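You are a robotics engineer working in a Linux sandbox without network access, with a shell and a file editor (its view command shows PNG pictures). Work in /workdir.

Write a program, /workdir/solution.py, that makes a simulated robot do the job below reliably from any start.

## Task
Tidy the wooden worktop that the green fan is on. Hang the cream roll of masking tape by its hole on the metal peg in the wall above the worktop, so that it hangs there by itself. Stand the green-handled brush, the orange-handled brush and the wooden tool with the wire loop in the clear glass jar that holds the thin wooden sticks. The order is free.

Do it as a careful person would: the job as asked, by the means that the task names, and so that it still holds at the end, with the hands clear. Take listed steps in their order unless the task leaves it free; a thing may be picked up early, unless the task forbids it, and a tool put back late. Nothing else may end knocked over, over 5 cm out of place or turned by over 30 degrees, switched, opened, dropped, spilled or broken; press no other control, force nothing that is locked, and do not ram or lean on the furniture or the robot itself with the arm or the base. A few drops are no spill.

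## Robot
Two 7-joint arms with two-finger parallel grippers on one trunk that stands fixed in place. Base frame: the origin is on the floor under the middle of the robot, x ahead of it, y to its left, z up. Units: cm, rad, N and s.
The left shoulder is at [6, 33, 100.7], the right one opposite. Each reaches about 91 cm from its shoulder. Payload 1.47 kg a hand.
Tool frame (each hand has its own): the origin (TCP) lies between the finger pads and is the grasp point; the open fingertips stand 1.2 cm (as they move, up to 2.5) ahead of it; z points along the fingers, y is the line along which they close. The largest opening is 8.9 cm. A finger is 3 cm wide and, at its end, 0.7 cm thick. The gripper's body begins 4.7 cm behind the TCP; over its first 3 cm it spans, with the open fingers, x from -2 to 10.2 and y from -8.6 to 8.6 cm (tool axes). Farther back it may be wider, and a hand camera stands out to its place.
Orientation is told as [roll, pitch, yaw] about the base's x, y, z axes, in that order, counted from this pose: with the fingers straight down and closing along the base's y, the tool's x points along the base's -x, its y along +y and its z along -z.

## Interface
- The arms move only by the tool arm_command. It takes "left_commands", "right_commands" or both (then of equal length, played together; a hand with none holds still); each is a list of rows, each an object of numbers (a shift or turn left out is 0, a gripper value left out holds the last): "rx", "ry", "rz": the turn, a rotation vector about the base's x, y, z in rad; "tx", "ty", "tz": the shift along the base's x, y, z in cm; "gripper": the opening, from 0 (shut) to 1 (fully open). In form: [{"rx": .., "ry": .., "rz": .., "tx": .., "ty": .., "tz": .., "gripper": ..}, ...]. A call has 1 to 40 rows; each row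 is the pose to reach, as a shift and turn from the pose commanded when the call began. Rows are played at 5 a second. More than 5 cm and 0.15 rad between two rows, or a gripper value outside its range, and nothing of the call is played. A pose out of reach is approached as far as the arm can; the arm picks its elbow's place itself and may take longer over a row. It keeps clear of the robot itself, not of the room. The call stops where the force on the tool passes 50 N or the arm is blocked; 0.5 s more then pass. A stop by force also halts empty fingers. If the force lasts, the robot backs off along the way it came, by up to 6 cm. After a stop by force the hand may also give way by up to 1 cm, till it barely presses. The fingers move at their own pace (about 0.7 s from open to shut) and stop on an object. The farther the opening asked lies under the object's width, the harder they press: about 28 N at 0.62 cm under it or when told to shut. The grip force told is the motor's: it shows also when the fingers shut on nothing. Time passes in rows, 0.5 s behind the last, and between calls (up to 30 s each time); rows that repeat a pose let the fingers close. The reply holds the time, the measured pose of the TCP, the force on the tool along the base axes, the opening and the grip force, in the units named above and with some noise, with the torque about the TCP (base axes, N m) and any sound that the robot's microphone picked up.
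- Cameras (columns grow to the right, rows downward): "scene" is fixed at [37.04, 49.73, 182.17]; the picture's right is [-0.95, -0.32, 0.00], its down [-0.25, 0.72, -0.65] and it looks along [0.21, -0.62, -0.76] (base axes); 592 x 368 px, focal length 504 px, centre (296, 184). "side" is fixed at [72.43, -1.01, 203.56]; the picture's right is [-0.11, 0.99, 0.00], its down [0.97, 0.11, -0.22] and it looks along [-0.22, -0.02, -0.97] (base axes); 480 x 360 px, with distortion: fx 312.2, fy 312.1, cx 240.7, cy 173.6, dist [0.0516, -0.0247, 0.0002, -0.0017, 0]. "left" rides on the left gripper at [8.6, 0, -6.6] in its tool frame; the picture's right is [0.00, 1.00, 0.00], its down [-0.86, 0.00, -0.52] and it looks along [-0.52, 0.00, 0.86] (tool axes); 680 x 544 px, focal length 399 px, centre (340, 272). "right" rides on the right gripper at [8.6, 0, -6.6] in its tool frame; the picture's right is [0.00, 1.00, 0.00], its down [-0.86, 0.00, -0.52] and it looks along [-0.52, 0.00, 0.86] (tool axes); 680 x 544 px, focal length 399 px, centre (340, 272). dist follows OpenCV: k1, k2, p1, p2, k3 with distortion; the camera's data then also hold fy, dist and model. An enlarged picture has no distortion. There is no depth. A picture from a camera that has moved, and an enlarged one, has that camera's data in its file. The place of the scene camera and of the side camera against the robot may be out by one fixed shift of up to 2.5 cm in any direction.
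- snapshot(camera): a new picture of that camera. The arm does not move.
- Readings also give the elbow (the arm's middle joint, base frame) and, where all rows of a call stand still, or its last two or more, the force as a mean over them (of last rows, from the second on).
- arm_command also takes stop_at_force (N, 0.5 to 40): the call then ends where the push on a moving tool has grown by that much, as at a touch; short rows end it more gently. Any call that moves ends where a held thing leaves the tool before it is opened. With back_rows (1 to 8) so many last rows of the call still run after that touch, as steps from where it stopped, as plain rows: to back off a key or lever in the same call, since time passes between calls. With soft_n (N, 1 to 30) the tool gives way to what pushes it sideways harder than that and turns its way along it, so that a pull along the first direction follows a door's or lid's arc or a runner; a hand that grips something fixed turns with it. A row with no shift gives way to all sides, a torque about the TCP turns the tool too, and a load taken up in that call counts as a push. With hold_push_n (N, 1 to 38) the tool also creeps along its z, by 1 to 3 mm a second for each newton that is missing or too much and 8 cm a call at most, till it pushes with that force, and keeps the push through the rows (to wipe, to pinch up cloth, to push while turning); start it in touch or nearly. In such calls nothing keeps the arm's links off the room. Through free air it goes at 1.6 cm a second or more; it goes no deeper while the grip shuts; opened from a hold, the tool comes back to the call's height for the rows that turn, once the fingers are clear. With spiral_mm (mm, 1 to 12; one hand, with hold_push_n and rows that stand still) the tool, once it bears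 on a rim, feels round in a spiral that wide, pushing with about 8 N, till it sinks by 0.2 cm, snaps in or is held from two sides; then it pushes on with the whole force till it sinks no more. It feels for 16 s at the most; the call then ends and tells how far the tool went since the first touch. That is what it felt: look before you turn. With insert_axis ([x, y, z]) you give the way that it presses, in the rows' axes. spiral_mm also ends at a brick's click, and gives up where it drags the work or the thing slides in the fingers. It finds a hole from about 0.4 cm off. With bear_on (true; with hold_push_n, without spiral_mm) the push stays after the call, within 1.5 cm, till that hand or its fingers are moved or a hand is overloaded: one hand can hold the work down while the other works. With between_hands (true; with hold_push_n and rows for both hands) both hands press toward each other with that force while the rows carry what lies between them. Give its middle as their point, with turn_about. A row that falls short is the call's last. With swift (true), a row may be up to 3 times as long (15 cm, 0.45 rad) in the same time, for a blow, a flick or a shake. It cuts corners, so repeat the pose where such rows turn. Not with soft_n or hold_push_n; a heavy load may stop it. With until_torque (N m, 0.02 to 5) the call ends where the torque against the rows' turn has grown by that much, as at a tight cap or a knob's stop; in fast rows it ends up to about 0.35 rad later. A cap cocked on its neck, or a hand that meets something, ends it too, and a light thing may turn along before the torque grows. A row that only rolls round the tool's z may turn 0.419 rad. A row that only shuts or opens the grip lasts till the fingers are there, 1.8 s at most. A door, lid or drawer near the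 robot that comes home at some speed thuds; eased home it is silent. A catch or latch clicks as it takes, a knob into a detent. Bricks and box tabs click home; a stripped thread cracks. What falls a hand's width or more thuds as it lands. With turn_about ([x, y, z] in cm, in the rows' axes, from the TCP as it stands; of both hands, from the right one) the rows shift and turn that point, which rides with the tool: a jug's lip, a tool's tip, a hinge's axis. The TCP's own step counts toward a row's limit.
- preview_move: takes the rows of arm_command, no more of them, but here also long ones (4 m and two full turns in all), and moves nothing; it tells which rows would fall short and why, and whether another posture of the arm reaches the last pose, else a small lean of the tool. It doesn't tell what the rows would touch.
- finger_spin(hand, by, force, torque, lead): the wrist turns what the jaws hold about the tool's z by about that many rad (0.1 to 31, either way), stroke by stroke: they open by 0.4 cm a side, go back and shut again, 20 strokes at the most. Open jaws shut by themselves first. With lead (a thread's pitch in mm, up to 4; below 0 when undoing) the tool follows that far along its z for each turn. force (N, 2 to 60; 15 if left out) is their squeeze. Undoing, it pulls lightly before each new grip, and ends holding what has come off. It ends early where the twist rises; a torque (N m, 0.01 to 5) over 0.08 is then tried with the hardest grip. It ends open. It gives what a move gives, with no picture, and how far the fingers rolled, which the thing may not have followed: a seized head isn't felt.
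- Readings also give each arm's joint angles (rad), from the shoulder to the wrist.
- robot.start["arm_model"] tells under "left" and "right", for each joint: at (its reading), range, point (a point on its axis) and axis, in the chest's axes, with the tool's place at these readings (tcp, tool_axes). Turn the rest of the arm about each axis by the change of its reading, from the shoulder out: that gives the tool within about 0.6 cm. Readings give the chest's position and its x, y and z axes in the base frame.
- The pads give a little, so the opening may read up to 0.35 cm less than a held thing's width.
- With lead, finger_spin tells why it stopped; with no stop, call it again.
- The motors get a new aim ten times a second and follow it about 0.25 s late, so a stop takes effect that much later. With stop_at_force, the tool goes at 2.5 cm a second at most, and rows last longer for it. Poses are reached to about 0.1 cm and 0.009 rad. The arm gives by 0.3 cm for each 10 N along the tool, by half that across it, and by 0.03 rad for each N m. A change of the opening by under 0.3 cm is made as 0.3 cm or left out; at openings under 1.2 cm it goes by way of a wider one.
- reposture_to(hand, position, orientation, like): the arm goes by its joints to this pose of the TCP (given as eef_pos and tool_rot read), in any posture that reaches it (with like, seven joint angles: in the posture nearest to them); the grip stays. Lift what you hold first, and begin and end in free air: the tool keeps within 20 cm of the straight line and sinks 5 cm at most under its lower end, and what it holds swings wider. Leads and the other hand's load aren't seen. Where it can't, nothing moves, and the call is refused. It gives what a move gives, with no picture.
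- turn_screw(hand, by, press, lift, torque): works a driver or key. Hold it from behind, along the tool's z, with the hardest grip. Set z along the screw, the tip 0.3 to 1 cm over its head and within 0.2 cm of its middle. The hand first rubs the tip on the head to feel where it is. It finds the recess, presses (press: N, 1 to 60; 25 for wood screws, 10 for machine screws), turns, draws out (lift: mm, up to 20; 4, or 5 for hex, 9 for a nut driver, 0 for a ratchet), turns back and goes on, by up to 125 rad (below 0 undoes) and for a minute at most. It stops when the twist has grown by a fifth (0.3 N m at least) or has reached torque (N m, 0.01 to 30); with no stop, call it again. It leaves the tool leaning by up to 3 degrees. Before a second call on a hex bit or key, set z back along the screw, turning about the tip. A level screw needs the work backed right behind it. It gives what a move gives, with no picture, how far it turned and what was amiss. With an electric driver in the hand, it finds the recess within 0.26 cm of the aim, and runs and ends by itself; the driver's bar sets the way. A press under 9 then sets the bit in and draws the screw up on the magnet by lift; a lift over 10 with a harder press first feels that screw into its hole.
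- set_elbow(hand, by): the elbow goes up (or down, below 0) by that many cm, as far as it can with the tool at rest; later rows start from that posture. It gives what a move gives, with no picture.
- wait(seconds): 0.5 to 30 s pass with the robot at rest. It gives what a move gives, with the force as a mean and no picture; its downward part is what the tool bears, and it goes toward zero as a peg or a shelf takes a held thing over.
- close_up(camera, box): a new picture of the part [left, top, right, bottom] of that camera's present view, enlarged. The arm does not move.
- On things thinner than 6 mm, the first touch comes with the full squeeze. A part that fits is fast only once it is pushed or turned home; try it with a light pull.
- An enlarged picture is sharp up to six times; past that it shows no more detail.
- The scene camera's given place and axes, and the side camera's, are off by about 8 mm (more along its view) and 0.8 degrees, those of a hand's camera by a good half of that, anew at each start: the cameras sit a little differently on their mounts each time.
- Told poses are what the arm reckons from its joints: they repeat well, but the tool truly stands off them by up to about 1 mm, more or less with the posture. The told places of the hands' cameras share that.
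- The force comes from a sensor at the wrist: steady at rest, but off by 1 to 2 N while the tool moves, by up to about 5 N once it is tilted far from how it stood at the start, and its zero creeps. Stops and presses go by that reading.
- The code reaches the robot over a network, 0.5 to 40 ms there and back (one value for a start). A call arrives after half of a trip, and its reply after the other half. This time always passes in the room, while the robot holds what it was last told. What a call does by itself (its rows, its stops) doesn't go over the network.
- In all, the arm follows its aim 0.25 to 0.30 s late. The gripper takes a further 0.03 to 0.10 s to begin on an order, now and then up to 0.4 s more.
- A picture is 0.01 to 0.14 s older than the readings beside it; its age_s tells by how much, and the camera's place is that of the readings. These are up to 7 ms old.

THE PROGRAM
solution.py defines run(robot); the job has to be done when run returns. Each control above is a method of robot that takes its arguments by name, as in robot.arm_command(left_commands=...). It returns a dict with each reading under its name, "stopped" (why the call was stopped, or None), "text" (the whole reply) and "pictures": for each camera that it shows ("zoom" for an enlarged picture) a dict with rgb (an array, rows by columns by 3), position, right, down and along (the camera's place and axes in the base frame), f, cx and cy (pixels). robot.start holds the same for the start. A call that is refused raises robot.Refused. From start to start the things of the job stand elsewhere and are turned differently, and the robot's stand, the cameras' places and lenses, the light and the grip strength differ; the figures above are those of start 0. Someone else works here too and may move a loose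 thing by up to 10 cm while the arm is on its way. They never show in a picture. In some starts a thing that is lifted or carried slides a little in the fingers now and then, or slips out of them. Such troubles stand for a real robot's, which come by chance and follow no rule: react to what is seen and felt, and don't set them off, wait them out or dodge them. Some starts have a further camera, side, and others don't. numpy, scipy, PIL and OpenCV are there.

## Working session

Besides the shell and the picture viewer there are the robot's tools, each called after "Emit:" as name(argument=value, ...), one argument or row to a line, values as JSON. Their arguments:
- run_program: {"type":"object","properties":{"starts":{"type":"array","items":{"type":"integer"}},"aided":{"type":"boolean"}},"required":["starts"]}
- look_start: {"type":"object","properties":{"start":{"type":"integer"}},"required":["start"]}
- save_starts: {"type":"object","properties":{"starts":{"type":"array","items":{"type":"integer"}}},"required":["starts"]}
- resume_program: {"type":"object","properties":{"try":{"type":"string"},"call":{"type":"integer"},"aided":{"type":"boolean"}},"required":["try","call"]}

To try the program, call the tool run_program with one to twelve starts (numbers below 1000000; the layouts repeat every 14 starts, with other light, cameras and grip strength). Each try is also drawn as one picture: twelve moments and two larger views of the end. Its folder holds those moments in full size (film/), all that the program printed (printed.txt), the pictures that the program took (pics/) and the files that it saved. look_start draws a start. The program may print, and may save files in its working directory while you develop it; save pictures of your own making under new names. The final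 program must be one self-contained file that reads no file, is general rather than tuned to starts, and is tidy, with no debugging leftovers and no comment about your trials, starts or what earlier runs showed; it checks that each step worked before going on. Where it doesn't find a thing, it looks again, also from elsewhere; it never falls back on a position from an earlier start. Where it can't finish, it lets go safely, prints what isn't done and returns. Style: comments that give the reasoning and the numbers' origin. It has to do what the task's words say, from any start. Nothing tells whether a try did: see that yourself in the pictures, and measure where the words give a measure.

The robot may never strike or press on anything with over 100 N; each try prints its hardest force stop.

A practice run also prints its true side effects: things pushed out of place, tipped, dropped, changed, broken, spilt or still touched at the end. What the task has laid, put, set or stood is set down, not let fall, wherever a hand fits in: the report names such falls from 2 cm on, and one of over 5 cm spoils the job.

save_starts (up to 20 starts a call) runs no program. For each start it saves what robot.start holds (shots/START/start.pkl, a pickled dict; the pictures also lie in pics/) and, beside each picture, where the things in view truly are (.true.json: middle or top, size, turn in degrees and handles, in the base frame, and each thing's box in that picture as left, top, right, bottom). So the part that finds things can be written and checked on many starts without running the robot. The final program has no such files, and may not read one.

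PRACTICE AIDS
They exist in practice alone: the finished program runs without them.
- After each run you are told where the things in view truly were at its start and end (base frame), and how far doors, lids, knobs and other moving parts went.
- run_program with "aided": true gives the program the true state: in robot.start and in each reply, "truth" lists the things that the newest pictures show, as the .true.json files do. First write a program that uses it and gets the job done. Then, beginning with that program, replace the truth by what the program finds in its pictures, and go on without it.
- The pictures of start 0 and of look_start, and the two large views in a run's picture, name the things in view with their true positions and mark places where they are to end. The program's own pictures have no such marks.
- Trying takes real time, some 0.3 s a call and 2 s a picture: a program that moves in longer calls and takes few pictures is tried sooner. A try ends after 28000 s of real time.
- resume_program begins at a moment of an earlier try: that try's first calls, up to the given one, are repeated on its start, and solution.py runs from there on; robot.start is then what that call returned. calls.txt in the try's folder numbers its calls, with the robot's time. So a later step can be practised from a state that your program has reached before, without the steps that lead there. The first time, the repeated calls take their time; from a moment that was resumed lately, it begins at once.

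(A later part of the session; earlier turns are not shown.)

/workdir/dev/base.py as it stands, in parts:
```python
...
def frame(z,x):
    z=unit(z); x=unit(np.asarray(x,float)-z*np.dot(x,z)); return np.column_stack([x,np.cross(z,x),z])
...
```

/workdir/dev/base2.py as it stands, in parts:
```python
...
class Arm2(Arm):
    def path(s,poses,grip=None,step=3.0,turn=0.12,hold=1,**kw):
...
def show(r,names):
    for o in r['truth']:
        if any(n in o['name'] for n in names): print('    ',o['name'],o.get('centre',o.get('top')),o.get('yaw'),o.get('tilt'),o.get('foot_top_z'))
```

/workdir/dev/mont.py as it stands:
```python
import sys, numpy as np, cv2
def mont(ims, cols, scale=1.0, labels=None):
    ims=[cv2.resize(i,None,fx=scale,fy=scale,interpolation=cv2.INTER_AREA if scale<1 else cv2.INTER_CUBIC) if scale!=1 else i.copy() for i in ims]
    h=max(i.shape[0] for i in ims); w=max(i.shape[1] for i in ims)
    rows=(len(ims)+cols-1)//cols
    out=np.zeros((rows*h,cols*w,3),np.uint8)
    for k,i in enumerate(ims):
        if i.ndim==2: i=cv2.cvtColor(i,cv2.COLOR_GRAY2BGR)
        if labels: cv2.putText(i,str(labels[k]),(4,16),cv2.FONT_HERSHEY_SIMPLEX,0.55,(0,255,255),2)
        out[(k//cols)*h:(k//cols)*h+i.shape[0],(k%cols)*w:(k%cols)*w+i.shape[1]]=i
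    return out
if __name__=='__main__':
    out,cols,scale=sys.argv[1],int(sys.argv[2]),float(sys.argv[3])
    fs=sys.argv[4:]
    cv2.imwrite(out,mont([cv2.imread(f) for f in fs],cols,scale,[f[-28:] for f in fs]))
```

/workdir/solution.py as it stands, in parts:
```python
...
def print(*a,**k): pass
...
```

Emit:
run_program(
  starts=[14,15,16,17,18,19,20,21,22,23,24,25],
  aided=true,
)

```text
start 14: the program ran to its end; ended at 56 s after 45 calls; force stops 0; side effects: none; picture: runs/007_start14/film.png
truly, at the start (base frame, cm): masking tape roll middle [58.8, -27.0, 87.9], turned -90.0 degrees; wall peg top [86.5, 0.0, 127.5], turned -90.0 degrees; worn green brush middle [53.2, -17.9, 87.3], turned -166.0 degrees; stick jar top [54.8, -46.0, 87.5], turned -90.0 degrees; worn orange brush middle [47.6, 1.0, 87.3], turned 127.0 degrees; wire loop tool middle [46.2, -37.4, 87.4], turned 149.0 degrees
truly, at the end (base frame, cm): masking tape roll middle [58.8, -27.0, 87.9], turned -90.0 degrees; wall peg top [86.5, 0.0, 127.5], turned -90.0 degrees; worn green brush middle [53.2, -17.9, 87.3], turned -166.0 degrees; stick jar top [54.8, -46.0, 87.5], turned -90.0 degrees; worn orange brush middle [47.6, 1.0, 87.3], turned 127.0 degrees; wire loop tool middle [46.2, -37.4, 87.4], turned 149.0 degrees; fan rotor middle [72.8, -10.0, 100.5], turned to -0.0 degrees (shut 0.0, open 360.0); small drying fan middle [73.0, -10.0, 98.0], turned -90.0 degrees; small drying fan plug middle [88.8, -24.0, 103.0], turned -90.0 degrees; fan switch middle [69.2, -9.3, 89.6], slid to 0.0 (shut 0.0, open 1.4)
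truly, parts that move: fan rotor turns from 0 (shut) to 360 (open) degrees: -0 at the start, -0 to -0 on the way, -0 at the end; fan switch slides from 0 (shut) to 14 (open) mm: 0 at the start, 0 to 0 on the way, 0 at the end; dial turns from 0 (shut) to 355 (open) degrees: 0 at the start, 0 to 0 on the way, 0 at the end; small rings drawer slides from 0 (shut) to 85 (open) mm: 0 at the start, 0 to 0 on the way, 0 at the end; small beads drawer slides from 0 (shut) to 85 (open) mm: 0 at the start, 0 to 0 on the way, 0 at the end; tap spout turns from 0 (shut) to 60 (open) degrees: 0 at the start, 0 to 0 on the way, 0 at the end; small bells drawer slides from 0 (shut) to 85 (open) mm: 0 at the start, 0 to 0 on the way, 0 at the end

start 15: the program ran to its end; ended at 57 s after 45 calls; force stops 0; side effects: none; picture: runs/007_start15/film.png
truly, at the start (base frame, cm): masking tape roll middle [53.8, -22.0, 87.9], turned -90.0 degrees; wall peg top [81.5, 5.0, 127.5], turned -90.0 degrees; worn green brush middle [47.1, 6.1, 87.3], turned 144.0 degrees; stick jar top [49.8, -41.0, 87.5], turned -90.0 degrees; worn orange brush middle [34.9, -13.6, 87.3], turned 7.0 degrees; wire loop tool middle [59.6, -38.8, 87.4], turned 110.0 degrees; tap spout middle [71.7, 42.5, 113.0], turned to 0.0 degrees (shut 0.0, open 60.0)
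truly, at the end (base frame, cm): masking tape roll middle [53.8, -22.0, 87.9], turned -90.0 degrees; wall peg top [81.5, 5.0, 127.5], turned -90.0 degrees; worn green brush middle [47.1, 6.1, 87.3], turned 144.0 degrees; stick jar top [49.8, -41.0, 87.5], turned -90.0 degrees; worn orange brush middle [34.9, -13.6, 87.3], turned 7.0 degrees; wire loop tool middle [59.6, -38.8, 87.4], turned 110.0 degrees; fan rotor middle [67.8, -5.0, 100.5], turned to -0.0 degrees (shut 0.0, open 360.0); small drying fan middle [68.0, -5.0, 98.0], turned -90.0 degrees; tap spout middle [71.7, 42.5, 113.0], turned to 0.0 degrees (shut 0.0, open 60.0); small drying fan plug middle [83.8, -19.0, 103.0], turned -90.0 degrees; fan switch middle [64.2, -4.3, 89.6], slid to 0.0 (shut 0.0, open 1.4)
truly, parts that move: tap spout turns from 0 (shut) to 60 (open) degrees: 0 at the start, 0 to 0 on the way, 0 at the end; fan rotor turns from 0 (shut) to 360 (open) degrees: -0 at the start, -0 to -0 on the way, -0 at the end; fan switch slides from 0 (shut) to 14 (open) mm: 0 at the start, 0 to 0 on the way, 0 at the end; dial turns from 0 (shut) to 355 (open) degrees: 0 at the start, 0 to 0 on the way, 0 at the end; small rings drawer slides from 0 (shut) to 85 (open) mm: 0 at the start, 0 to 0 on the way, 0 at the end; small beads drawer slides from 0 (shut) to 85 (open) mm: 0 at the start, 0 to 0 on the way, 0 at the end; small bells drawer slides from 0 (shut) to 85 (open) mm: 0 at the start, 0 to 0 on the way, 0 at the end; top drawer slides from 0 (shut) to 445 (open) mm: 0 at the start, 0 to 0 on the way, 0 at the end

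start 16: the program ran to its end; ended at 56 s after 45 calls; force stops 0; side effects: none; picture: runs/007_start16/film.png
truly, at the start (base frame, cm): masking tape roll middle [53.8, -27.0, 87.9], turned -90.0 degrees; wall peg top [81.5, 0.0, 127.5], turned -90.0 degrees; worn green brush middle [44.9, -3.0, 87.3], turned 123.0 degrees; stick jar top [49.8, -46.0, 87.5], turned -90.0 degrees; worn orange brush middle [40.4, -19.9, 87.3], turned -108.0 degrees; wire loop tool middle [51.8, -35.7, 87.4], turned 178.0 degrees; tap spout middle [71.7, 37.5, 113.0], turned to 0.0 degrees (shut 0.0, open 60.0)
truly, at the end (base frame, cm): masking tape roll middle [53.8, -27.0, 87.9], turned -90.0 degrees; wall peg top [81.5, 0.0, 127.5], turned -90.0 degrees; worn green brush middle [44.9, -3.0, 87.3], turned 123.0 degrees; stick jar top [49.8, -46.0, 87.5], turned -90.0 degrees; worn orange brush middle [40.4, -19.9, 87.3], turned -108.0 degrees; wire loop tool middle [51.8, -35.7, 87.4], turned 178.0 degrees; tap spout middle [71.7, 37.5, 113.0], turned to 0.0 degrees (shut 0.0, open 60.0); fan rotor middle [67.8, -10.0, 100.5], turned to -0.0 degrees (shut 0.0, open 360.0); small drying fan middle [68.0, -10.0, 98.0], turned -90.0 degrees; small drying fan plug middle [83.8, -24.0, 103.0], turned -90.0 degrees; fan switch middle [64.2, -9.3, 89.6], slid to 0.0 (shut 0.0, open 1.4)
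truly, parts that move: tap spout turns from 0 (shut) to 60 (open) degrees: 0 at the start, 0 to 0 on the way, 0 at the end; fan rotor turns from 0 (shut) to 360 (open) degrees: -0 at the start, -0 to -0 on the way, -0 at the end; fan switch slides from 0 (shut) to 14 (open) mm: 0 at the start, 0 to 0 on the way, 0 at the end; dial turns from 0 (shut) to 355 (open) degrees: 0 at the start, 0 to 0 on the way, 0 at the end; small rings drawer slides from 0 (shut) to 85 (open) mm: 0 at the start, 0 to 0 on the way, 0 at the end; small beads drawer slides from 0 (shut) to 85 (open) mm: 0 at the start, 0 to 0 on the way, 0 at the end; small bells drawer slides from 0 (shut) to 85 (open) mm: 0 at the start, 0 to 0 on the way, 0 at the end

start 17: the program ran to its end; ended at 62 s after 46 calls; force stops 0; side effects: none; picture: runs/007_start17/film.png
truly, at the start (base frame, cm): masking tape roll middle [53.8, -22.0, 87.9], turned -90.0 degrees; wall peg top [81.5, 5.0, 127.5], turned -90.0 degrees; worn green brush middle [36.4, 6.2, 87.3], turned -177.0 degrees; stick jar top [49.8, -41.0, 87.5], turned -90.0 degrees; worn orange brush middle [64.1, 7.6, 87.3], turned 168.0 degrees; wire loop tool middle [59.2, -37.9, 87.4], turned 70.0 degrees
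truly, at the end (base frame, cm): masking tape roll middle [53.8, -22.0, 87.9], turned -90.0 degrees; wall peg top [81.5, 5.0, 127.5], turned -90.0 degrees; worn green brush middle [36.4, 6.2, 87.3], turned -177.0 degrees; stick jar top [49.8, -41.0, 87.5], turned -90.0 degrees; worn orange brush middle [64.1, 7.6, 87.3], turned 168.0 degrees; wire loop tool middle [59.2, -37.9, 87.4], turned 70.0 degrees; fan rotor middle [67.8, -5.0, 100.5], turned to -0.0 degrees (shut 0.0, open 360.0); small drying fan middle [68.0, -5.0, 98.0], turned -90.0 degrees; tap spout middle [71.7, 42.5, 113.0], turned to 0.0 degrees (shut 0.0, open 60.0); small drying fan plug middle [83.8, -19.0, 103.0], turned -90.0 degrees; fan switch middle [64.2, -4.3, 89.6], slid to 0.0 (shut 0.0, open 1.4)
truly, parts that move: tap spout turns from 0 (shut) to 60 (open) degrees: 0 at the start, 0 to 0 on the way, 0 at the end; fan rotor turns from 0 (shut) to 360 (open) degrees: -0 at the start, -0 to -0 on the way, -0 at the end; fan switch slides from 0 (shut) to 14 (open) mm: 0 at the start, 0 to 0 on the way, 0 at the end; dial turns from 0 (shut) to 355 (open) degrees: 0 at the start, 0 to 0 on the way, 0 at the end; small rings drawer slides from 0 (shut) to 85 (open) mm: 0 at the start, 0 to 0 on the way, 0 at the end; small beads drawer slides from 0 (shut) to 85 (open) mm: 0 at the start, 0 to 0 on the way, 0 at the end; small bells drawer slides from 0 (shut) to 85 (open) mm: 0 at the start, 0 to 0 on the way, 0 at the end; small hooks drawer slides from 0 (shut) to 85 (open) mm: 0 at the start, 0 to 0 on the way, 0 at the end

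start 18: the program ran to its end; ended at 55 s after 45 calls; force stops 0; side effects: none; picture: runs/007_start18/film.png
truly, at the start (base frame, cm): masking tape roll middle [53.8, -27.0, 87.9], turned -90.0 degrees; wall peg top [81.5, 0.0, 127.5], turned -90.0 degrees; worn green brush middle [38.2, -11.0, 87.3], turned 168.0 degrees; stick jar top [49.8, -46.0, 87.5], turned -90.0 degrees; worn orange brush middle [48.7, -2.7, 87.3], turned 156.0 degrees; wire loop tool middle [53.8, -38.0, 87.4], turned -29.0 degrees; tap spout middle [71.7, 37.5, 113.0], turned to 0.0 degrees (shut 0.0, open 60.0)
truly, at the end (base frame, cm): masking tape roll middle [53.8, -27.0, 87.9], turned -90.0 degrees; wall peg top [81.5, 0.0, 127.5], turned -90.0 degrees; worn green brush middle [38.2, -11.0, 87.3], turned 168.0 degrees; stick jar top [49.8, -46.0, 87.5], turned -90.0 degrees; worn orange brush middle [48.7, -2.7, 87.3], turned 156.0 degrees; wire loop tool middle [53.8, -38.0, 87.4], turned -29.0 degrees; fan rotor middle [67.8, -10.0, 100.5], turned to -0.0 degrees (shut 0.0, open 360.0); small drying fan middle [68.0, -10.0, 98.0], turned -90.0 degrees; tap spout middle [71.7, 37.5, 113.0], turned to 0.0 degrees (shut 0.0, open 60.0); small drying fan plug middle [83.8, -24.0, 103.0], turned -90.0 degrees; fan switch middle [64.2, -9.3, 89.6], slid to 0.0 (shut 0.0, open 1.4)
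truly, parts that move: tap spout turns from 0 (shut) to 60 (open) degrees: 0 at the start, 0 to 0 on the way, 0 at the end; fan rotor turns from 0 (shut) to 360 (open) degrees: -0 at the start, -0 to -0 on the way, -0 at the end; fan switch slides from 0 (shut) to 14 (open) mm: 0 at the start, 0 to 0 on the way, 0 at the end; dial turns from 0 (shut) to 355 (open) degrees: 0 at the start, 0 to 0 on the way, 0 at the end; small rings drawer slides from 0 (shut) to 85 (open) mm: 0 at the start, 0 to 0 on the way, 0 at the end; small beads drawer slides from 0 (shut) to 85 (open) mm: 0 at the start, 0 to 0 on the way, 0 at the end; small bells drawer slides from 0 (shut) to 85 (open) mm: 0 at the start, 0 to 0 on the way, 0 at the end; top drawer slides from 0 (shut) to 445 (open) mm: 0 at the start, 0 to 0 on the way, 0 at the end

start 19: the program ran to its end; ended at 57 s after 45 calls; force stops 0; side effects: none; picture: runs/007_start19/film.png
truly, at the start (base frame, cm): masking tape roll middle [53.8, -32.0, 87.9], turned -90.0 degrees; wall peg top [81.5, -5.0, 127.5], turned -90.0 degrees; worn green brush middle [42.4, -24.8, 87.3], turned 90.0 degrees; stick jar top [49.8, -51.0, 87.5], turned -90.0 degrees; worn orange brush middle [54.6, -2.8, 87.3], turned 8.0 degrees; wire loop tool middle [57.8, -46.1, 87.4], turned -90.0 degrees; tap spout middle [71.7, 32.5, 113.0], turned to 0.0 degrees (shut 0.0, open 60.0)
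truly, at the end (base frame, cm): masking tape roll middle [53.8, -32.0, 87.9], turned -90.0 degrees; wall peg top [81.5, -5.0, 127.5], turned -90.0 degrees; worn green brush middle [42.4, -24.8, 87.3], turned 90.0 degrees; worn orange brush middle [54.6, -2.8, 87.3], turned 8.0 degrees; wire loop tool middle [57.8, -46.1, 87.4], turned -90.0 degrees; fan rotor middle [67.8, -15.0, 100.5], turned to -0.0 degrees (shut 0.0, open 360.0); small drying fan middle [68.0, -15.0, 98.0], turned -90.0 degrees; tap spout middle [71.7, 32.5, 113.0], turned to 0.0 degrees (shut 0.0, open 60.0); small drying fan plug middle [83.8, -29.0, 103.0], turned -90.0 degrees; fan switch middle [64.2, -14.3, 89.6], slid to 0.0 (shut 0.0, open 1.4)
truly, parts that move: tap spout turns from 0 (shut) to 60 (open) degrees: 0 at the start, 0 to 0 on the way, 0 at the end; fan rotor turns from 0 (shut) to 360 (open) degrees: -0 at the start, -0 to -0 on the way, -0 at the end; fan switch slides from 0 (shut) to 14 (open) mm: 0 at the start, 0 to 0 on the way, 0 at the end; dial turns from 0 (shut) to 355 (open) degrees: 0 at the start, 0 to 0 on the way, 0 at the end; small rings drawer slides from 0 (shut) to 85 (open) mm: 0 at the start, 0 to 0 on the way, 0 at the end; small beads drawer slides from 0 (shut) to 85 (open) mm: 0 at the start, 0 to 0 on the way, 0 at the end; small bells drawer slides from 0 (shut) to 85 (open) mm: 0 at the start, 0 to 0 on the way, 0 at the end

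start 20: the program ran to its end; ended at 61 s after 46 calls; force stops 0; side effects: none; picture: runs/007_start20/film.png
truly, at the start (base frame, cm): masking tape roll middle [48.8, -22.0, 87.9], turned -90.0 degrees; wall peg top [76.5, 5.0, 127.5], turned -90.0 degrees; worn green brush middle [36.8, 4.6, 87.3], turned 90.0 degrees; stick jar top [44.8, -41.0, 87.5], turned -90.0 degrees; worn orange brush middle [50.8, -1.0, 87.3], turned 109.0 degrees; wire loop tool middle [50.5, -32.7, 87.4], turned -145.0 degrees
truly, at the end (base frame, cm): masking tape roll middle [48.8, -22.0, 87.9], turned -90.0 degrees; wall peg top [76.5, 5.0, 127.5], turned -90.0 degrees; worn green brush middle [36.8, 4.6, 87.3], turned 90.0 degrees; stick jar top [44.8, -41.0, 87.5], turned -90.0 degrees; worn orange brush middle [50.8, -1.0, 87.3], turned 109.0 degrees; wire loop tool middle [50.5, -32.7, 87.4], turned -145.0 degrees; fan rotor middle [62.8, -5.0, 100.5], turned to -0.0 degrees (shut 0.0, open 360.0); tap spout middle [66.7, 42.5, 113.0], turned to 0.0 degrees (shut 0.0, open 60.0); small drying fan middle [63.0, -5.0, 98.0], turned -90.0 degrees; small drying fan plug middle [78.8, -19.0, 103.0], turned -90.0 degrees; fan switch middle [59.2, -4.3, 89.6], slid to 0.0 (shut 0.0, open 1.4)
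truly, parts that move: tap spout turns from 0 (shut) to 60 (open) degrees: 0 at the start, 0 to 0 on the way, 0 at the end; fan rotor turns from 0 (shut) to 360 (open) degrees: -0 at the start, -0 to -0 on the way, -0 at the end; fan switch slides from 0 (shut) to 14 (open) mm: 0 at the start, 0 to 0 on the way, 0 at the end; dial turns from 0 (shut) to 355 (open) degrees: 0 at the start, 0 to 0 on the way, 0 at the end; small rings drawer slides from 0 (shut) to 85 (open) mm: 0 at the start, 0 to 0 on the way, 0 at the end; small beads drawer slides from 0 (shut) to 85 (open) mm: 0 at the start, 0 to 0 on the way, 0 at the end; small bells drawer slides from 0 (shut) to 85 (open) mm: 0 at the start, 0 to 0 on the way, 0 at the end; small hooks drawer slides from 0 (shut) to 85 (open) mm: 0 at the start, 0 to 0 on the way, 0 at the end

start 21: the program ran to its end; ended at 57 s after 45 calls; force stops 0; side effects: none; picture: runs/007_start21/film.png
truly, at the start (base frame, cm): masking tape roll middle [48.8, -27.0, 87.9], turned -90.0 degrees; wall peg top [76.5, 0.0, 127.5], turned -90.0 degrees; worn green brush middle [49.1, -9.0, 87.3], turned 133.0 degrees; stick jar top [44.8, -46.0, 87.5], turned -90.0 degrees; worn orange brush middle [40.0, 1.0, 87.3], turned 170.0 degrees; wire loop tool middle [60.9, -23.1, 87.4], turned -21.0 degrees; tap spout middle [66.7, 37.5, 113.0], turned to 0.0 degrees (shut 0.0, open 60.0)
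truly, at the end (base frame, cm): masking tape roll middle [48.8, -27.0, 87.9], turned -90.0 degrees; wall peg top [76.5, 0.0, 127.5], turned -90.0 degrees; worn green brush middle [49.1, -9.0, 87.3], turned 133.0 degrees; stick jar top [44.8, -46.0, 87.5], turned -90.0 degrees; worn orange brush middle [40.0, 1.0, 87.3], turned 170.0 degrees; wire loop tool middle [60.9, -23.1, 87.4], turned -21.0 degrees; fan rotor middle [62.8, -10.0, 100.5], turned to -0.0 degrees (shut 0.0, open 360.0); tap spout middle [66.7, 37.5, 113.0], turned to 0.0 degrees (shut 0.0, open 60.0); small drying fan middle [63.0, -10.0, 98.0], turned -90.0 degrees; small drying fan plug middle [78.8, -24.0, 103.0], turned -90.0 degrees; fan switch middle [59.2, -9.3, 89.6], slid to 0.0 (shut 0.0, open 1.4)
truly, parts that move: tap spout turns from 0 (shut) to 60 (open) degrees: 0 at the start, 0 to 0 on the way, 0 at the end; fan rotor turns from 0 (shut) to 360 (open) degrees: -0 at the start, -0 to -0 on the way, -0 at the end; fan switch slides from 0 (shut) to 14 (open) mm: 0 at the start, 0 to 0 on the way, 0 at the end; dial turns from 0 (shut) to 355 (open) degrees: 0 at the start, 0 to 0 on the way, 0 at the end; small rings drawer slides from 0 (shut) to 85 (open) mm: 0 at the start, 0 to 0 on the way, 0 at the end; small beads drawer slides from 0 (shut) to 85 (open) mm: 0 at the start, 0 to 0 on the way, 0 at the end; small bells drawer slides from 0 (shut) to 85 (open) mm: 0 at the start, 0 to 0 on the way, 0 at the end; small hooks drawer slides from 0 (shut) to 85 (open) mm: 0 at the start, 0 to 0 on the way, 0 at the end

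start 22: the program ran to its end; ended at 61 s after 46 calls; force stops 0; side effects: none; picture: runs/007_start22/film.png
truly, at the start (base frame, cm): masking tape roll middle [53.8, -22.0, 87.9], turned -90.0 degrees; wall peg top [81.5, 5.0, 127.5], turned -90.0 degrees; worn green brush middle [51.8, 5.7, 87.3], turned -168.0 degrees; stick jar top [49.8, -41.0, 87.5], turned -90.0 degrees; worn orange brush middle [31.1, -8.8, 87.3], turned 134.0 degrees; wire loop tool middle [40.5, -22.5, 87.4], turned -82.0 degrees
truly, at the end (base frame, cm): masking tape roll middle [53.8, -22.0, 87.9], turned -90.0 degrees; wall peg top [81.5, 5.0, 127.5], turned -90.0 degrees; worn green brush middle [51.8, 5.7, 87.3], turned -168.0 degrees; stick jar top [49.8, -41.0, 87.5], turned -90.0 degrees; worn orange brush middle [31.1, -8.8, 87.3], turned 134.0 degrees; wire loop tool middle [40.5, -22.5, 87.4], turned -82.0 degrees; fan rotor middle [67.8, -5.0, 100.5], turned to -0.0 degrees (shut 0.0, open 360.0); small drying fan middle [68.0, -5.0, 98.0], turned -90.0 degrees; tap spout middle [71.7, 42.5, 113.0], turned to 0.0 degrees (shut 0.0, open 60.0); small drying fan plug middle [83.8, -19.0, 103.0], turned -90.0 degrees; fan switch middle [64.2, -4.3, 89.6], slid to 0.0 (shut 0.0, open 1.4)
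truly, parts that move: tap spout turns from 0 (shut) to 60 (open) degrees: 0 at the start, 0 to 0 on the way, 0 at the end; fan rotor turns from 0 (shut) to 360 (open) degrees: -0 at the start, -0 to -0 on the way, -0 at the end; fan switch slides from 0 (shut) to 14 (open) mm: 0 at the start, 0 to 0 on the way, 0 at the end; dial turns from 0 (shut) to 355 (open) degrees: 0 at the start, 0 to 0 on the way, 0 at the end; small rings drawer slides from 0 (shut) to 85 (open) mm: 0 at the start, 0 to 0 on the way, 0 at the end; small beads drawer slides from 0 (shut) to 85 (open) mm: 0 at the start, 0 to 0 on the way, 0 at the end; small bells drawer slides from 0 (shut) to 85 (open) mm: 0 at the start, 0 to 0 on the way, 0 at the end; top drawer slides from 0 (shut) to 445 (open) mm: 0 at the start, 0 to 0 on the way, 0 at the end

start 23: the program ran to its end; ended at 56 s after 45 calls; force stops 0; side effects: none; picture: runs/007_start23/film.png
truly, at the start (base frame, cm): masking tape roll middle [53.8, -22.0, 87.9], turned -90.0 degrees; wall peg top [81.5, 5.0, 127.5], turned -90.0 degrees; worn green brush middle [36.5, -9.6, 87.3], turned -173.0 degrees; stick jar top [49.8, -41.0, 87.5], turned -90.0 degrees; worn orange brush middle [54.7, -5.1, 87.3], turned 77.0 degrees; wire loop tool middle [55.8, -32.9, 87.4], turned 18.0 degrees; tap spout middle [71.7, 42.5, 113.0], turned to 0.0 degrees (shut 0.0, open 60.0)
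truly, at the end (base frame, cm): masking tape roll middle [53.8, -22.0, 87.9], turned -90.0 degrees; wall peg top [81.5, 5.0, 127.5], turned -90.0 degrees; worn green brush middle [36.5, -9.6, 87.3], turned -173.0 degrees; worn orange brush middle [54.7, -5.1, 87.3], turned 77.0 degrees; wire loop tool middle [55.8, -32.9, 87.4], turned 18.0 degrees; fan rotor middle [67.8, -5.0, 100.5], turned to -0.0 degrees (shut 0.0, open 360.0); small drying fan middle [68.0, -5.0, 98.0], turned -90.0 degrees; tap spout middle [71.7, 42.5, 113.0], turned to 0.0 degrees (shut 0.0, open 60.0); small drying fan plug middle [83.8, -19.0, 103.0], turned -90.0 degrees; fan switch middle [64.2, -4.3, 89.6], slid to 0.0 (shut 0.0, open 1.4)
truly, parts that move: tap spout turns from 0 (shut) to 60 (open) degrees: 0 at the start, 0 to 0 on the way, 0 at the end; fan rotor turns from 0 (shut) to 360 (open) degrees: -0 at the start, -0 to -0 on the way, -0 at the end; fan switch slides from 0 (shut) to 14 (open) mm: 0 at the start, 0 to 0 on the way, 0 at the end; dial turns from 0 (shut) to 355 (open) degrees: 0 at the start, 0 to 0 on the way, 0 at the end; small rings drawer slides from 0 (shut) to 85 (open) mm: 0 at the start, 0 to 0 on the way, 0 at the end; small beads drawer slides from 0 (shut) to 85 (open) mm: 0 at the start, 0 to 0 on the way, 0 at the end; small bells drawer slides from 0 (shut) to 85 (open) mm: 0 at the start, 0 to 0 on the way, 0 at the end

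start 24: the program ran to its end; ended at 56 s after 45 calls; force stops 0; side effects: none; picture: runs/007_start24/film.png
truly, at the start (base frame, cm): masking tape roll middle [58.8, -22.0, 87.9], turned -90.0 degrees; wall peg top [86.5, 5.0, 127.5], turned -90.0 degrees; worn green brush middle [58.1, -4.6, 87.3], turned 71.0 degrees; stick jar top [54.8, -41.0, 87.5], turned -90.0 degrees; worn orange brush middle [41.3, -4.6, 87.3], turned 79.0 degrees; wire loop tool middle [62.5, -32.4, 87.4], turned -36.0 degrees
truly, at the end (base frame, cm): masking tape roll middle [58.8, -22.0, 87.9], turned -90.0 degrees; wall peg top [86.5, 5.0, 127.5], turned -90.0 degrees; worn green brush middle [58.1, -4.6, 87.3], turned 71.0 degrees; stick jar top [54.8, -41.0, 87.5], turned -90.0 degrees; worn orange brush middle [41.3, -4.6, 87.3], turned 79.0 degrees; wire loop tool middle [62.5, -32.4, 87.4], turned -36.0 degrees; fan rotor middle [72.8, -5.0, 100.5], turned to -0.0 degrees (shut 0.0, open 360.0); small drying fan middle [73.0, -5.0, 98.0], turned -90.0 degrees; small drying fan plug middle [88.8, -19.0, 103.0], turned -90.0 degrees; fan switch middle [69.2, -4.3, 89.6], slid to 0.0 (shut 0.0, open 1.4)
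truly, parts that move: fan rotor turns from 0 (shut) to 360 (open) degrees: -0 at the start, -0 to -0 on the way, -0 at the end; fan switch slides from 0 (shut) to 14 (open) mm: 0 at the start, 0 to 0 on the way, 0 at the end; dial turns from 0 (shut) to 355 (open) degrees: 0 at the start, 0 to 0 on the way, 0 at the end; small rings drawer slides from 0 (shut) to 85 (open) mm: 0 at the start, 0 to 0 on the way, 0 at the end; small beads drawer slides from 0 (shut) to 85 (open) mm: 0 at the start, 0 to 0 on the way, 0 at the end; tap spout turns from 0 (shut) to 60 (open) degrees: 0 at the start, 0 to 0 on the way, 0 at the end; small bells drawer slides from 0 (shut) to 85 (open) mm: 0 at the start, 0 to 0 on the way, 0 at the end

start 25: the program ran to its end; ended at 56 s after 45 calls; force stops 0; side effects: none; picture: runs/007_start25/film.png
truly, at the start (base frame, cm): masking tape roll middle [53.8, -22.0, 87.9], turned -90.0 degrees; wall peg top [81.5, 5.0, 127.5], turned -90.0 degrees; worn green brush middle [52.4, 5.1, 87.3], turned -104.0 degrees; stick jar top [49.8, -41.0, 87.5], turned -90.0 degrees; worn orange brush middle [32.2, -3.6, 87.3], turned 160.0 degrees; wire loop tool middle [37.6, -33.2, 87.4], turned -28.0 degrees; tap spout middle [71.7, 42.5, 113.0], turned to 0.0 degrees (shut 0.0, open 60.0)
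truly, at the end (base frame, cm): masking tape roll middle [53.8, -22.0, 87.9], turned -90.0 degrees; wall peg top [81.5, 5.0, 127.5], turned -90.0 degrees; worn green brush middle [52.4, 5.1, 87.3], turned -104.0 degrees; stick jar top [49.8, -41.0, 87.5], turned -90.0 degrees; worn orange brush middle [32.2, -3.6, 87.3], turned 160.0 degrees; wire loop tool middle [37.6, -33.2, 87.4], turned -28.0 degrees; tap spout middle [71.7, 42.5, 113.0], turned to 0.0 degrees (shut 0.0, open 60.0); fan rotor middle [67.8, -5.0, 100.5], turned to -0.0 degrees (shut 0.0, open 360.0); small drying fan middle [68.0, -5.0, 98.0], turned -90.0 degrees; small drying fan plug middle [83.8, -19.0, 103.0], turned -90.0 degrees; fan switch middle [64.2, -4.3, 89.6], slid to 0.0 (shut 0.0, open 1.4)
truly, parts that move: tap spout turns from 0 (shut) to 60 (open) degrees: 0 at the start, 0 to 0 on the way, 0 at the end; fan rotor turns from 0 (shut) to 360 (open) degrees: -0 at the start, -0 to -0 on the way, -0 at the end; fan switch slides from 0 (shut) to 14 (open) mm: 0 at the start, 0 to 0 on the way, 0 at the end; dial turns from 0 (shut) to 355 (open) degrees: 0 at the start, 0 to 0 on the way, 0 at the end; small rings drawer slides from 0 (shut) to 85 (open) mm: 0 at the start, 0 to 0 on the way, 0 at the end; small beads drawer slides from 0 (shut) to 85 (open) mm: 0 at the start, 0 to 0 on the way, 0 at the end; small bells drawer slides from 0 (shut) to 85 (open) mm: 0 at the start, 0 to 0 on the way, 0 at the end; top drawer slides from 0 (shut) to 445 (open) mm: 0 at the start, 0 to 0 on the way, 0 at the end
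```

```bash
cd /workdir; mkdir -p src; cat > src/p1_geometry.py <<'E'
import itertools

import cv2
import numpy as np
from scipy import ndimage
from scipy.optimize import least_squares, minimize
from scipy.spatial.transform import Rotation

# ---------------------------------------------------------------------------
# Geometry. Lengths are in cm; a pose is (position, 3x3 matrix of the tool's axes).
# ---------------------------------------------------------------------------

UP = np.array([0.0, 0.0, 1.0])
FINGERS_DOWN = np.diag([-1.0, 1.0, -1.0])    # the tool's axes at roll = pitch = yaw = 0
FULL_OPENING = 8.9
CAMERA_AT = np.array([8.6, 0.0, -6.6])       # the hand camera in the tool frame
CAMERA_AXES = np.array([[0.0, -0.855, -0.518], [1.0, 0.0, 0.0], [0.0, -0.518, 0.855]])


def unit(v):
    return np.asarray(v, float) / np.linalg.norm(v)


def heading(angle):
    """Level unit vector(s) at this angle from the base's x."""
    return np.stack([np.cos(angle), np.sin(angle), np.zeros_like(angle)], -1)


def bearing(v):
    return np.arctan2(v[1], v[0])


def wrap(angle):
    return (angle + np.pi) % (2 * np.pi) - np.pi


def turn(vector):
    return Rotation.from_rotvec(vector).as_matrix()


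def turn_between(a, b):
    """Rotation vector, in base axes, that takes the axes a to the axes b."""
    return Rotation.from_matrix(b @ a.T).as_rotvec()


def axes(z, x):
    """Right-handed axes with this z, and x as near to the given one as can be."""
    z = unit(z)
    x = unit(x - z * np.dot(x, z))
    return np.column_stack([x, np.cross(z, x), z])


def camera_pose(eye, target, side):
    """Tool pose that aims the hand camera from eye at target, the camera on that side of the hand."""
    along = unit(target - eye)
    down = -axes(along, side)[:, 0]
    tool = Rotation.from_matrix(np.column_stack([np.cross(down, along), down, along]) @ CAMERA_AXES.T).as_matrix()
    return eye - tool @ CAMERA_AT, tool


def fingertip(opening):
    """How far the fingertips stand ahead of the TCP. They swing on 5.5 cm links, which gives the
    stated 1.2 cm when fully open and 2.55 cm when nearly shut."""
    return np.sqrt(5.5 ** 2 - (opening / 2 - 0.82) ** 2) - 2.94


def finger_parts(opening):
    """Corners of the convex parts of both fingers, in the tool frame (measured in side views)."""
    half, tip = opening / 2, fingertip(opening)
    swing = np.arcsin((half - 0.82) / 5.5) + 0.48
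    elbow = (3.5 + 5.3 * np.sin(swing), -9.1 + 5.3 * np.cos(swing))
    outlines = [  # half width along x, outline in y and z
        (1.5, [(half, tip), (half + 0.7, tip), (half + 0.7, tip - 4.1), (half, tip - 4.1)]),              # pad
        (0.9, [(half, tip - 0.6), (half + 1.4, tip - 0.6), (half + 1.4, tip - 4.1), (half, tip - 4.1)]),  # rib
        (1.5, [(half + 0.1, tip - 3.9), (half + 1.9, tip - 3.9), (2.7, -7.6), (1.3, -7.6)]),              # inner link
        (0.7, [(half + 1.9, tip - 4.2), elbow, (5.0, -7.6), (half + 0.5, tip - 5.2)]),                    # outer link
    ]
    return [np.array([(x, side * y, z) for x in (-width, width) for y, z in outline])
            for side in (-1, 1) for width, outline in outlines]


class View:
    """One picture of the hand camera, and the geometry to go between pixels and the base frame."""

    def __init__(self, picture, opening, mount):
        self.rgb = np.ascontiguousarray(picture["rgb"])
        self.f, self.centre = picture["f"], np.array([picture["cx"], picture["cy"]]) - 0.5
        self.told_eye = np.array(picture["position"], float)
        self.told_axes = np.column_stack([picture["right"], picture["down"], picture["along"]])
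        self.opening = opening
        self.set_mount(mount)

    def set_mount(self, mount):
        """mount: how the camera truly sits against its told place (turn and shift, camera axes)."""
        self.axes = self.told_axes @ turn(mount[:3])
        self.eye = self.told_eye + self.told_axes @ mount[3:]

    def project(self, points):
        seen = (np.asarray(points) - self.eye) @ self.axes
        return self.centre + self.f * seen[..., :2] / np.maximum(seen[..., 2:], 1e-3)

    def rays(self, pixels):
        flat = (np.asarray(pixels, float) - self.centre) / self.f
        rays = np.concatenate([flat, np.ones_like(flat[..., :1])], -1) @ self.axes.T
        return rays / np.linalg.norm(rays, axis=-1, keepdims=True)

    def on_level(self, pixels, z):
        rays = self.rays(pixels)
        return self.eye + rays * (z - self.eye[2]) / np.minimum(rays[..., 2:], -1e-3)

    def sample(self, image, points, outside=0.0):
        """Values of an image of this view's size where the points show."""
        pixels = self.project(points).astype(np.float32)
        count = pixels[..., 0].size
        # remap takes at most 32767 rows and columns, so the points are laid out 1024 to a row.
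        sheet = np.resize(pixels, (-(-count // 1024), 1024, 2))
        values = cv2.remap(np.asarray(image, np.float32), sheet, None, cv2.INTER_LINEAR, borderValue=(outside,) * 4)
        return values.reshape((-1,) + image.shape[2:])[:count].reshape(pixels.shape[:-1] + image.shape[2:])

    def unhidden(self, tool_pose):
        """1 where the fingers do not hide the room."""
        position, tool = tool_pose
        mask = np.ones(self.rgb.shape[:2], np.uint8)
        for part in finger_parts(self.opening):
            cv2.fillConvexPoly(mask, cv2.convexHull(self.project(position + part @ tool.T).astype(np.int32)), 0)
        return mask
E
cat > dev/load.py <<'E'
import sys,pickle,glob,re; sys.path.insert(0,'dev')
from mont import mont
for f in sorted(glob.glob('src/p[1-3]*.py')): exec(compile(open(f).read(),f,'exec'))
def load(n):
    d=pickle.load(open(glob.glob(f'runs/007_start{n}/data.pkl')[0],'rb'))
    T={}
    for v in d['views']:
        for o in v[4]:
            if 'centre' in o or o['name'] not in T: T[o['name']]=o
    return d,T
E
python3 - <<'E'
exec(open('dev/load.py').read())
d,T=load(17)
for k in ('findings chest','small drying fan','kitchen timer','small hooks drawer','small spare drawer','small rings drawer'): print(T.get(k))
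print([k for k in T])
ims=[]
for tag,p,w,pose,_ in d['views']:
    v=View(p,w,np.zeros(6)); m=v.unhidden(pose); im=p['rgb'][...,::-1].copy()
    cv2.drawContours(im,cv2.findContours(1-m,cv2.RETR_LIST,cv2.CHAIN_APPROX_NONE)[0],-1,(0,0,255),1); ims.append(im)
cv2.imwrite('dev/m1.png',mont(ims,5,0.6,[v[0] for v in d['views']]))
print({k:v for k,v in d['views'][-1][1].items() if k!='rgb'})
E
```

```text
None
{'name': 'small drying fan', 'centre': [68.0, -5.0, 98.0], 'size': [17.4, 13.0, 22.0], 'yaw': -90.0, 'tilt': 0, 'foot_top_z': [87.0, 109.0]}
{'name': 'kitchen timer', 'centre': [37.0, -43.0, 88.7], 'size': [6.2, 6.2, 3.4], 'yaw': -90.0, 'tilt': 0, 'foot_top_z': [87.0, 90.4]}
{'name': 'small hooks drawer', 'centre': [70.5, -29.7, 88.8], 'handles': [[64.0, -29.7, 88.3]], 'moves': 'slides', 'axis': [-1.0, 0.0, 0.0], 'now': 0.0, 'shut_open': [0.0, 8.5]}
None
{'name': 'small rings drawer', 'centre': [70.5, -29.7, 93.6], 'handles': [[64.0, -29.7, 93.1]], 'moves': 'slides', 'axis': [-1.0, 0.0, 0.0], 'now': 0.0, 'shut_open': [0.0, 8.5]}
['masking tape roll', 'wall peg', 'worn green brush', 'stick jar', 'worn orange brush', 'wire loop tool', 'tap spout', 'fan rotor', 'small drying fan', 'fan switch', 'wooden dowel', 'dial', 'small rings drawer', 'wooden bead', 'small drying fan plug', 'small beads drawer', 'kitchen timer', 'small brass bell', 'small bells drawer', 'key ring', 'small drying fan cord', 'small hooks drawer', 'cold tap']
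{'position': array([ 51.42,   0.88, 139.55]), 'right': array([ 0.1351, -0.9909, -0.0029]), 'down': array([-0.3604, -0.0464, -0.9317]), 'along': array([ 0.923 ,  0.1269, -0.3633]), 'f': 1995.6, 'cx': 340.0, 'cy': 272.0, 'age_s': 0.043}
```

View /workdir/dev/m1.png

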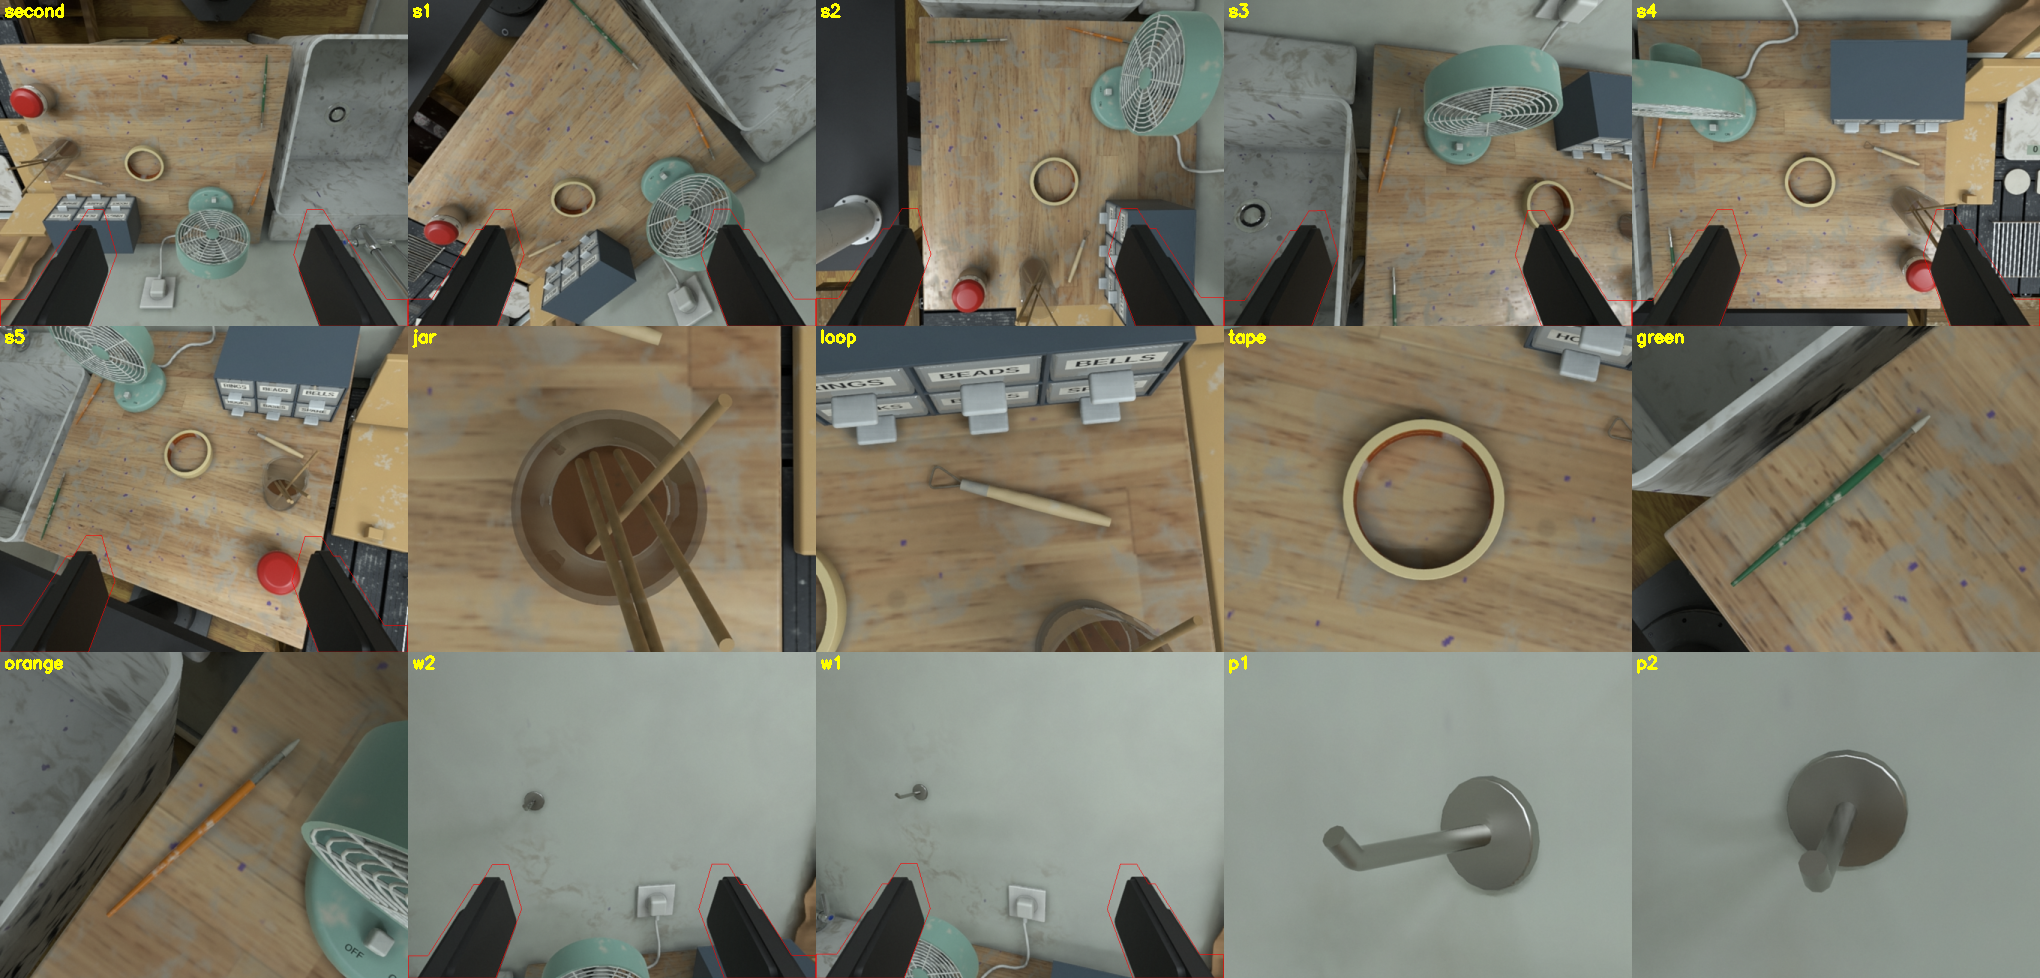

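```bash
cd /workdir; python3 - <<'E'
s=open('src/p1_geometry.py').read()
s=s.replace('''    def __init__(self, picture, opening, mount):''','''    def __init__(self, picture, tool_pose, opening, mount):''')
s=s.replace('''        self.opening = opening
''','''        self.tool_pose, self.opening = tool_pose, opening
''')
a=s.index('    def unhidden')
s=s[:a]+'''    def unhidden(self, margin=5):
        """1 where the fingers do not hide the room, with a margin in pixels."""
        position, tool = self.tool_pose
        mask = np.ones(self.rgb.shape[:2], np.uint8)
        for part in finger_parts(self.opening):
            cv2.fillConvexPoly(mask, cv2.convexHull(self.project(position + part @ tool.T).astype(np.int32)), 0)
        return cv2.erode(mask, np.ones((2 * margin + 1,) * 2, np.uint8))


def grid(centre, reach, step, z):
    """Level square of points round a centre: rows run along y, columns along x."""
    steps = np.arange(-round(reach / step), round(reach / step) + 1) * step
    x, y = np.meshgrid(centre[0] + steps, centre[1] + steps)
    return np.stack([x, y, np.full_like(x, z)], -1)


def meet(eye_a, rays_a, eye_b, rays_b):
    """Where pairs of rays pass closest, and by how much they miss each other there."""
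    cos = np.sum(rays_a * rays_b, -1, keepdims=True)
    along_a, along_b = (rays_a @ (eye_b - eye_a))[..., None], (rays_b @ (eye_b - eye_a))[..., None]
    spread = np.maximum(1 - cos ** 2, 1e-9)
    a = eye_a + rays_a * (along_a - cos * along_b) / spread
    b = eye_b + rays_b * (cos * along_a - along_b) / spread
    return (a + b) / 2, np.linalg.norm(a - b, axis=-1)
'''
open('src/p1_geometry.py','w').write(s)
E
cat > src/p2a_calib.py <<'E'


# ---------------------------------------------------------------------------
# The worktop's level and the camera's true mount, from the wood's own grain and stains.
# ---------------------------------------------------------------------------

def features(gray, mask):
    points, descriptors = cv2.SIFT_create(3000, contrastThreshold=0.01).detectAndCompute(gray, mask)
    return np.array([p.pt for p in points]).reshape(-1, 2), descriptors


def matches(a, b):
    """Pixels of the features that two pictures clearly share (Lowe's ratio test)."""
    if min(len(a[0]), len(b[0])) < 2:
        return np.zeros((0, 2)), np.zeros((0, 2))
    pairs = [m for m, runner_up in cv2.BFMatcher().knnMatch(a[1], b[1], k=2) if m.distance < 0.8 * runner_up.distance]
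    return a[0][[m.queryIdx for m in pairs]], b[0][[m.trainIdx for m in pairs]]


def rough_top(first, second):
    """Middle of the level surface that fills most of two views taken a short step apart, or None."""
    pixels = matches(*(features(cv2.cvtColor(v.rgb, cv2.COLOR_RGB2GRAY), v.unhidden(40)) for v in (first, second)))
    points, miss = meet(first.eye, first.rays(pixels[0]), second.eye, second.rays(pixels[1]))
    # Only what lies within the arms' reach counts: that leaves out the floor.
    points = points[(miss < 0.5) & (np.linalg.norm(points - first.eye, axis=1) < 95)]
    company = np.abs(points[:, 2, None] - points[:, 2]) < 1.0
    if len(points) == 0 or company.sum(1).max() < 40:
        return None
    level = points[company[company.sum(1).argmax()]]
    return np.append(np.percentile(level[:, :2], [3, 97], axis=0).mean(0), np.median(level[:, 2]))


def calibrate(views, middle):
    """The mount and the worktop's height at which all views put its marks in the same places.
    Returns them with those marks, or None if the views do not agree."""
    ground, step = grid(middle, 40, 0.1, middle[2]), 0.1
    found = []
    for view in views:
        flat = view.sample(cv2.cvtColor(view.rgb, cv2.COLOR_RGB2GRAY), ground).astype(np.uint8)
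        found.append(features(flat, (view.sample(view.unhidden(40), ground) > 0.99).astype(np.uint8)))
    links = []
    for i, j in itertools.combinations(range(len(views)), 2):
        a, b = (ground[0, 0] + np.pad(p * step, ((0, 0), (0, 1))) for p in matches(found[i], found[j]))
        near = np.linalg.norm(a - b, axis=1) < 4.0      # the stated errors shift a mark by less than this
        links.append((views[i], views[i].project(a[near]), views[j], views[j].project(b[near])))

    def places(guess):
        for view in views:
            view.set_mount(guess[:6])
        return (np.concatenate([a.on_level(pixels, guess[6]) for a, pixels, _, _ in links]),
                np.concatenate([b.on_level(pixels, guess[6]) for _, _, b, pixels in links]))

    def misfit(guess):
        return np.subtract(*places(guess))[:, :2].ravel()

    guess = np.append(np.zeros(6), middle[2])
    if misfit(guess).size < 200:
        return None
    for tolerance in (0.5, 0.15, 0.05):     # marks on things that stand up drop out as this shrinks
        guess = least_squares(misfit, guess, loss="cauchy", f_scale=tolerance, x_scale=[0.02] * 3 + [1] * 4).x
    a, b = places(guess)
    marks = a[np.linalg.norm(a - b, axis=1) < 0.15]
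    return (guess[:6], guess[6], marks) if len(marks) >= 100 else None
E
cat >> dev/load.py <<'E'
import time,os
def start_view(d):
    s=d['start']; R=Rotation.from_euler('xyz',s['right_tool_rot']).as_matrix()@FINGERS_DOWN
    return View(s['pictures']['right'],(np.array(s['right_eef_pos']),R),s['right_gripper_width'],np.zeros(6))
def views_of(d,mount=np.zeros(6)):
    V={'first':start_view(d)}; V['first'].set_mount(mount)
    for tag,p,w,pose,_ in d['views']: V[tag]=View(p,pose,w,mount)
    return V
SUR=['first','second','s1','s2','s3','s4','s5']
STARTS=list(range(14,26))
def cal(n):
    d,T=load(n); mount,z,marks=pickle.load(open(f'dev/cal{n}.pkl','rb'))
    return views_of(d,mount),T,z,marks
E
python3 - <<'E'
exec(open('dev/load.py').read())
ims=[]
for n in STARTS:
    d,T=load(n); V=views_of(d); t=time.time()
    m=rough_top(V['first'],V['second'])
    mount,z,marks=calibrate([V[k] for k in SUR],m)
    pickle.dump((mount,z,marks),open(f'dev/cal{n}.pkl','wb'))
    j=np.array(T['stick jar'].get('centre') or T['stick jar']['top']); j[2]=0
    print(n,(m-j).round(1),np.degrees(mount[:3]).round(2),mount[3:].round(2),round(z,3),len(marks),(marks.min(0)-j)[:2].round(1),(marks.max(0)-j)[:2].round(1),round(time.time()-t,1))
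    v=V['s4']; im=v.rgb[...,::-1].copy()
    cv2.drawContours(im,cv2.findContours(1-v.unhidden(0),cv2.RETR_LIST,cv2.CHAIN_APPROX_NONE)[0],-1,(0,0,255),1); ims.append(im[330:])
cv2.imwrite('dev/m1.png',mont(ims[:6],3,1))
E
```

```text
14 [-3.9 23.3 88. ] [ 0.35  0.43 -0.07] [-0.28 -0.56  0.65] 87.075 4736 [-22.8  -8. ] [34.5 53.2] 2.7
15 [-4.5 24.2 87.4] [-0.34 -0.41 -0.39] [-0.13  0.02  0.49] 87.092 2063 [-22.7  -7.7] [32.1 56.8] 2.3
16 [-2.5 23.6 86.3] [ 0.44 -0.37 -0.7 ] [ 0.1   0.38 -0.93] 87.048 1997 [-22.9  -7.9] [34.8 51.8] 2.3
17 [-4.3 23.2 87.8] [0.46 0.23 0.2 ] [ 0.01 -0.22  0.45] 87.07 6116 [-22.6  -7.7] [34.6 51.7] 2.4
18 [-3.3 23.1 88. ] [ 0.06 -0.16 -0.24] [ 0.33 -0.21  0.88] 87.162 4886 [-22.6  -7.5] [34.1 51.8] 2.4
19 [-5.  23.1 88. ] [ 0.17 -0.12 -0.08] [-0.27  0.04  0.91] 87.113 4375 [-22.8  -7.6] [34.3 51.8] 2.3
20 [-3.9 23.2 87.5] [0.05 0.29 0.05] [ 0.01 -0.11  0.43] 87.0 3473 [-22.5  -8. ] [34.6 51.8] 2.2
21 [-2.4 23.4 86.8] [ 0.09 -0.03 -0.09] [-0.09 -0.17 -0.58] 87.107 4595 [-22.6  -7.9] [34.6 51.7] 2.3
22 [-4.1 21.4 87.1] [-0.33  0.75 -0.16] [-0.39 -0.19  0.18] 87.132 3651 [-22.8  -7.6] [34.6 51.9] 2.2
23 [-4.6 23.3 87.1] [-0.59  0.16 -0.22] [-0.19 -0.01  0.09] 87.143 5453 [-22.8  -7.7] [33.9 51.7] 2.4
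24 [-2.7 24.2 88. ] [ 0.39 -0.37  0.15] [-0.14 -0.26  0.95] 86.923 1386 [-22.4  -7.4] [33.4 51.6] 2.3
25 [-3.6 24.4 87.5] [ 0.08  0.23 -0.51] [-0.05 -0.29  0.21] 87.14 4102 [-23.   -7.9] [34.3 54. ] 2.4
```

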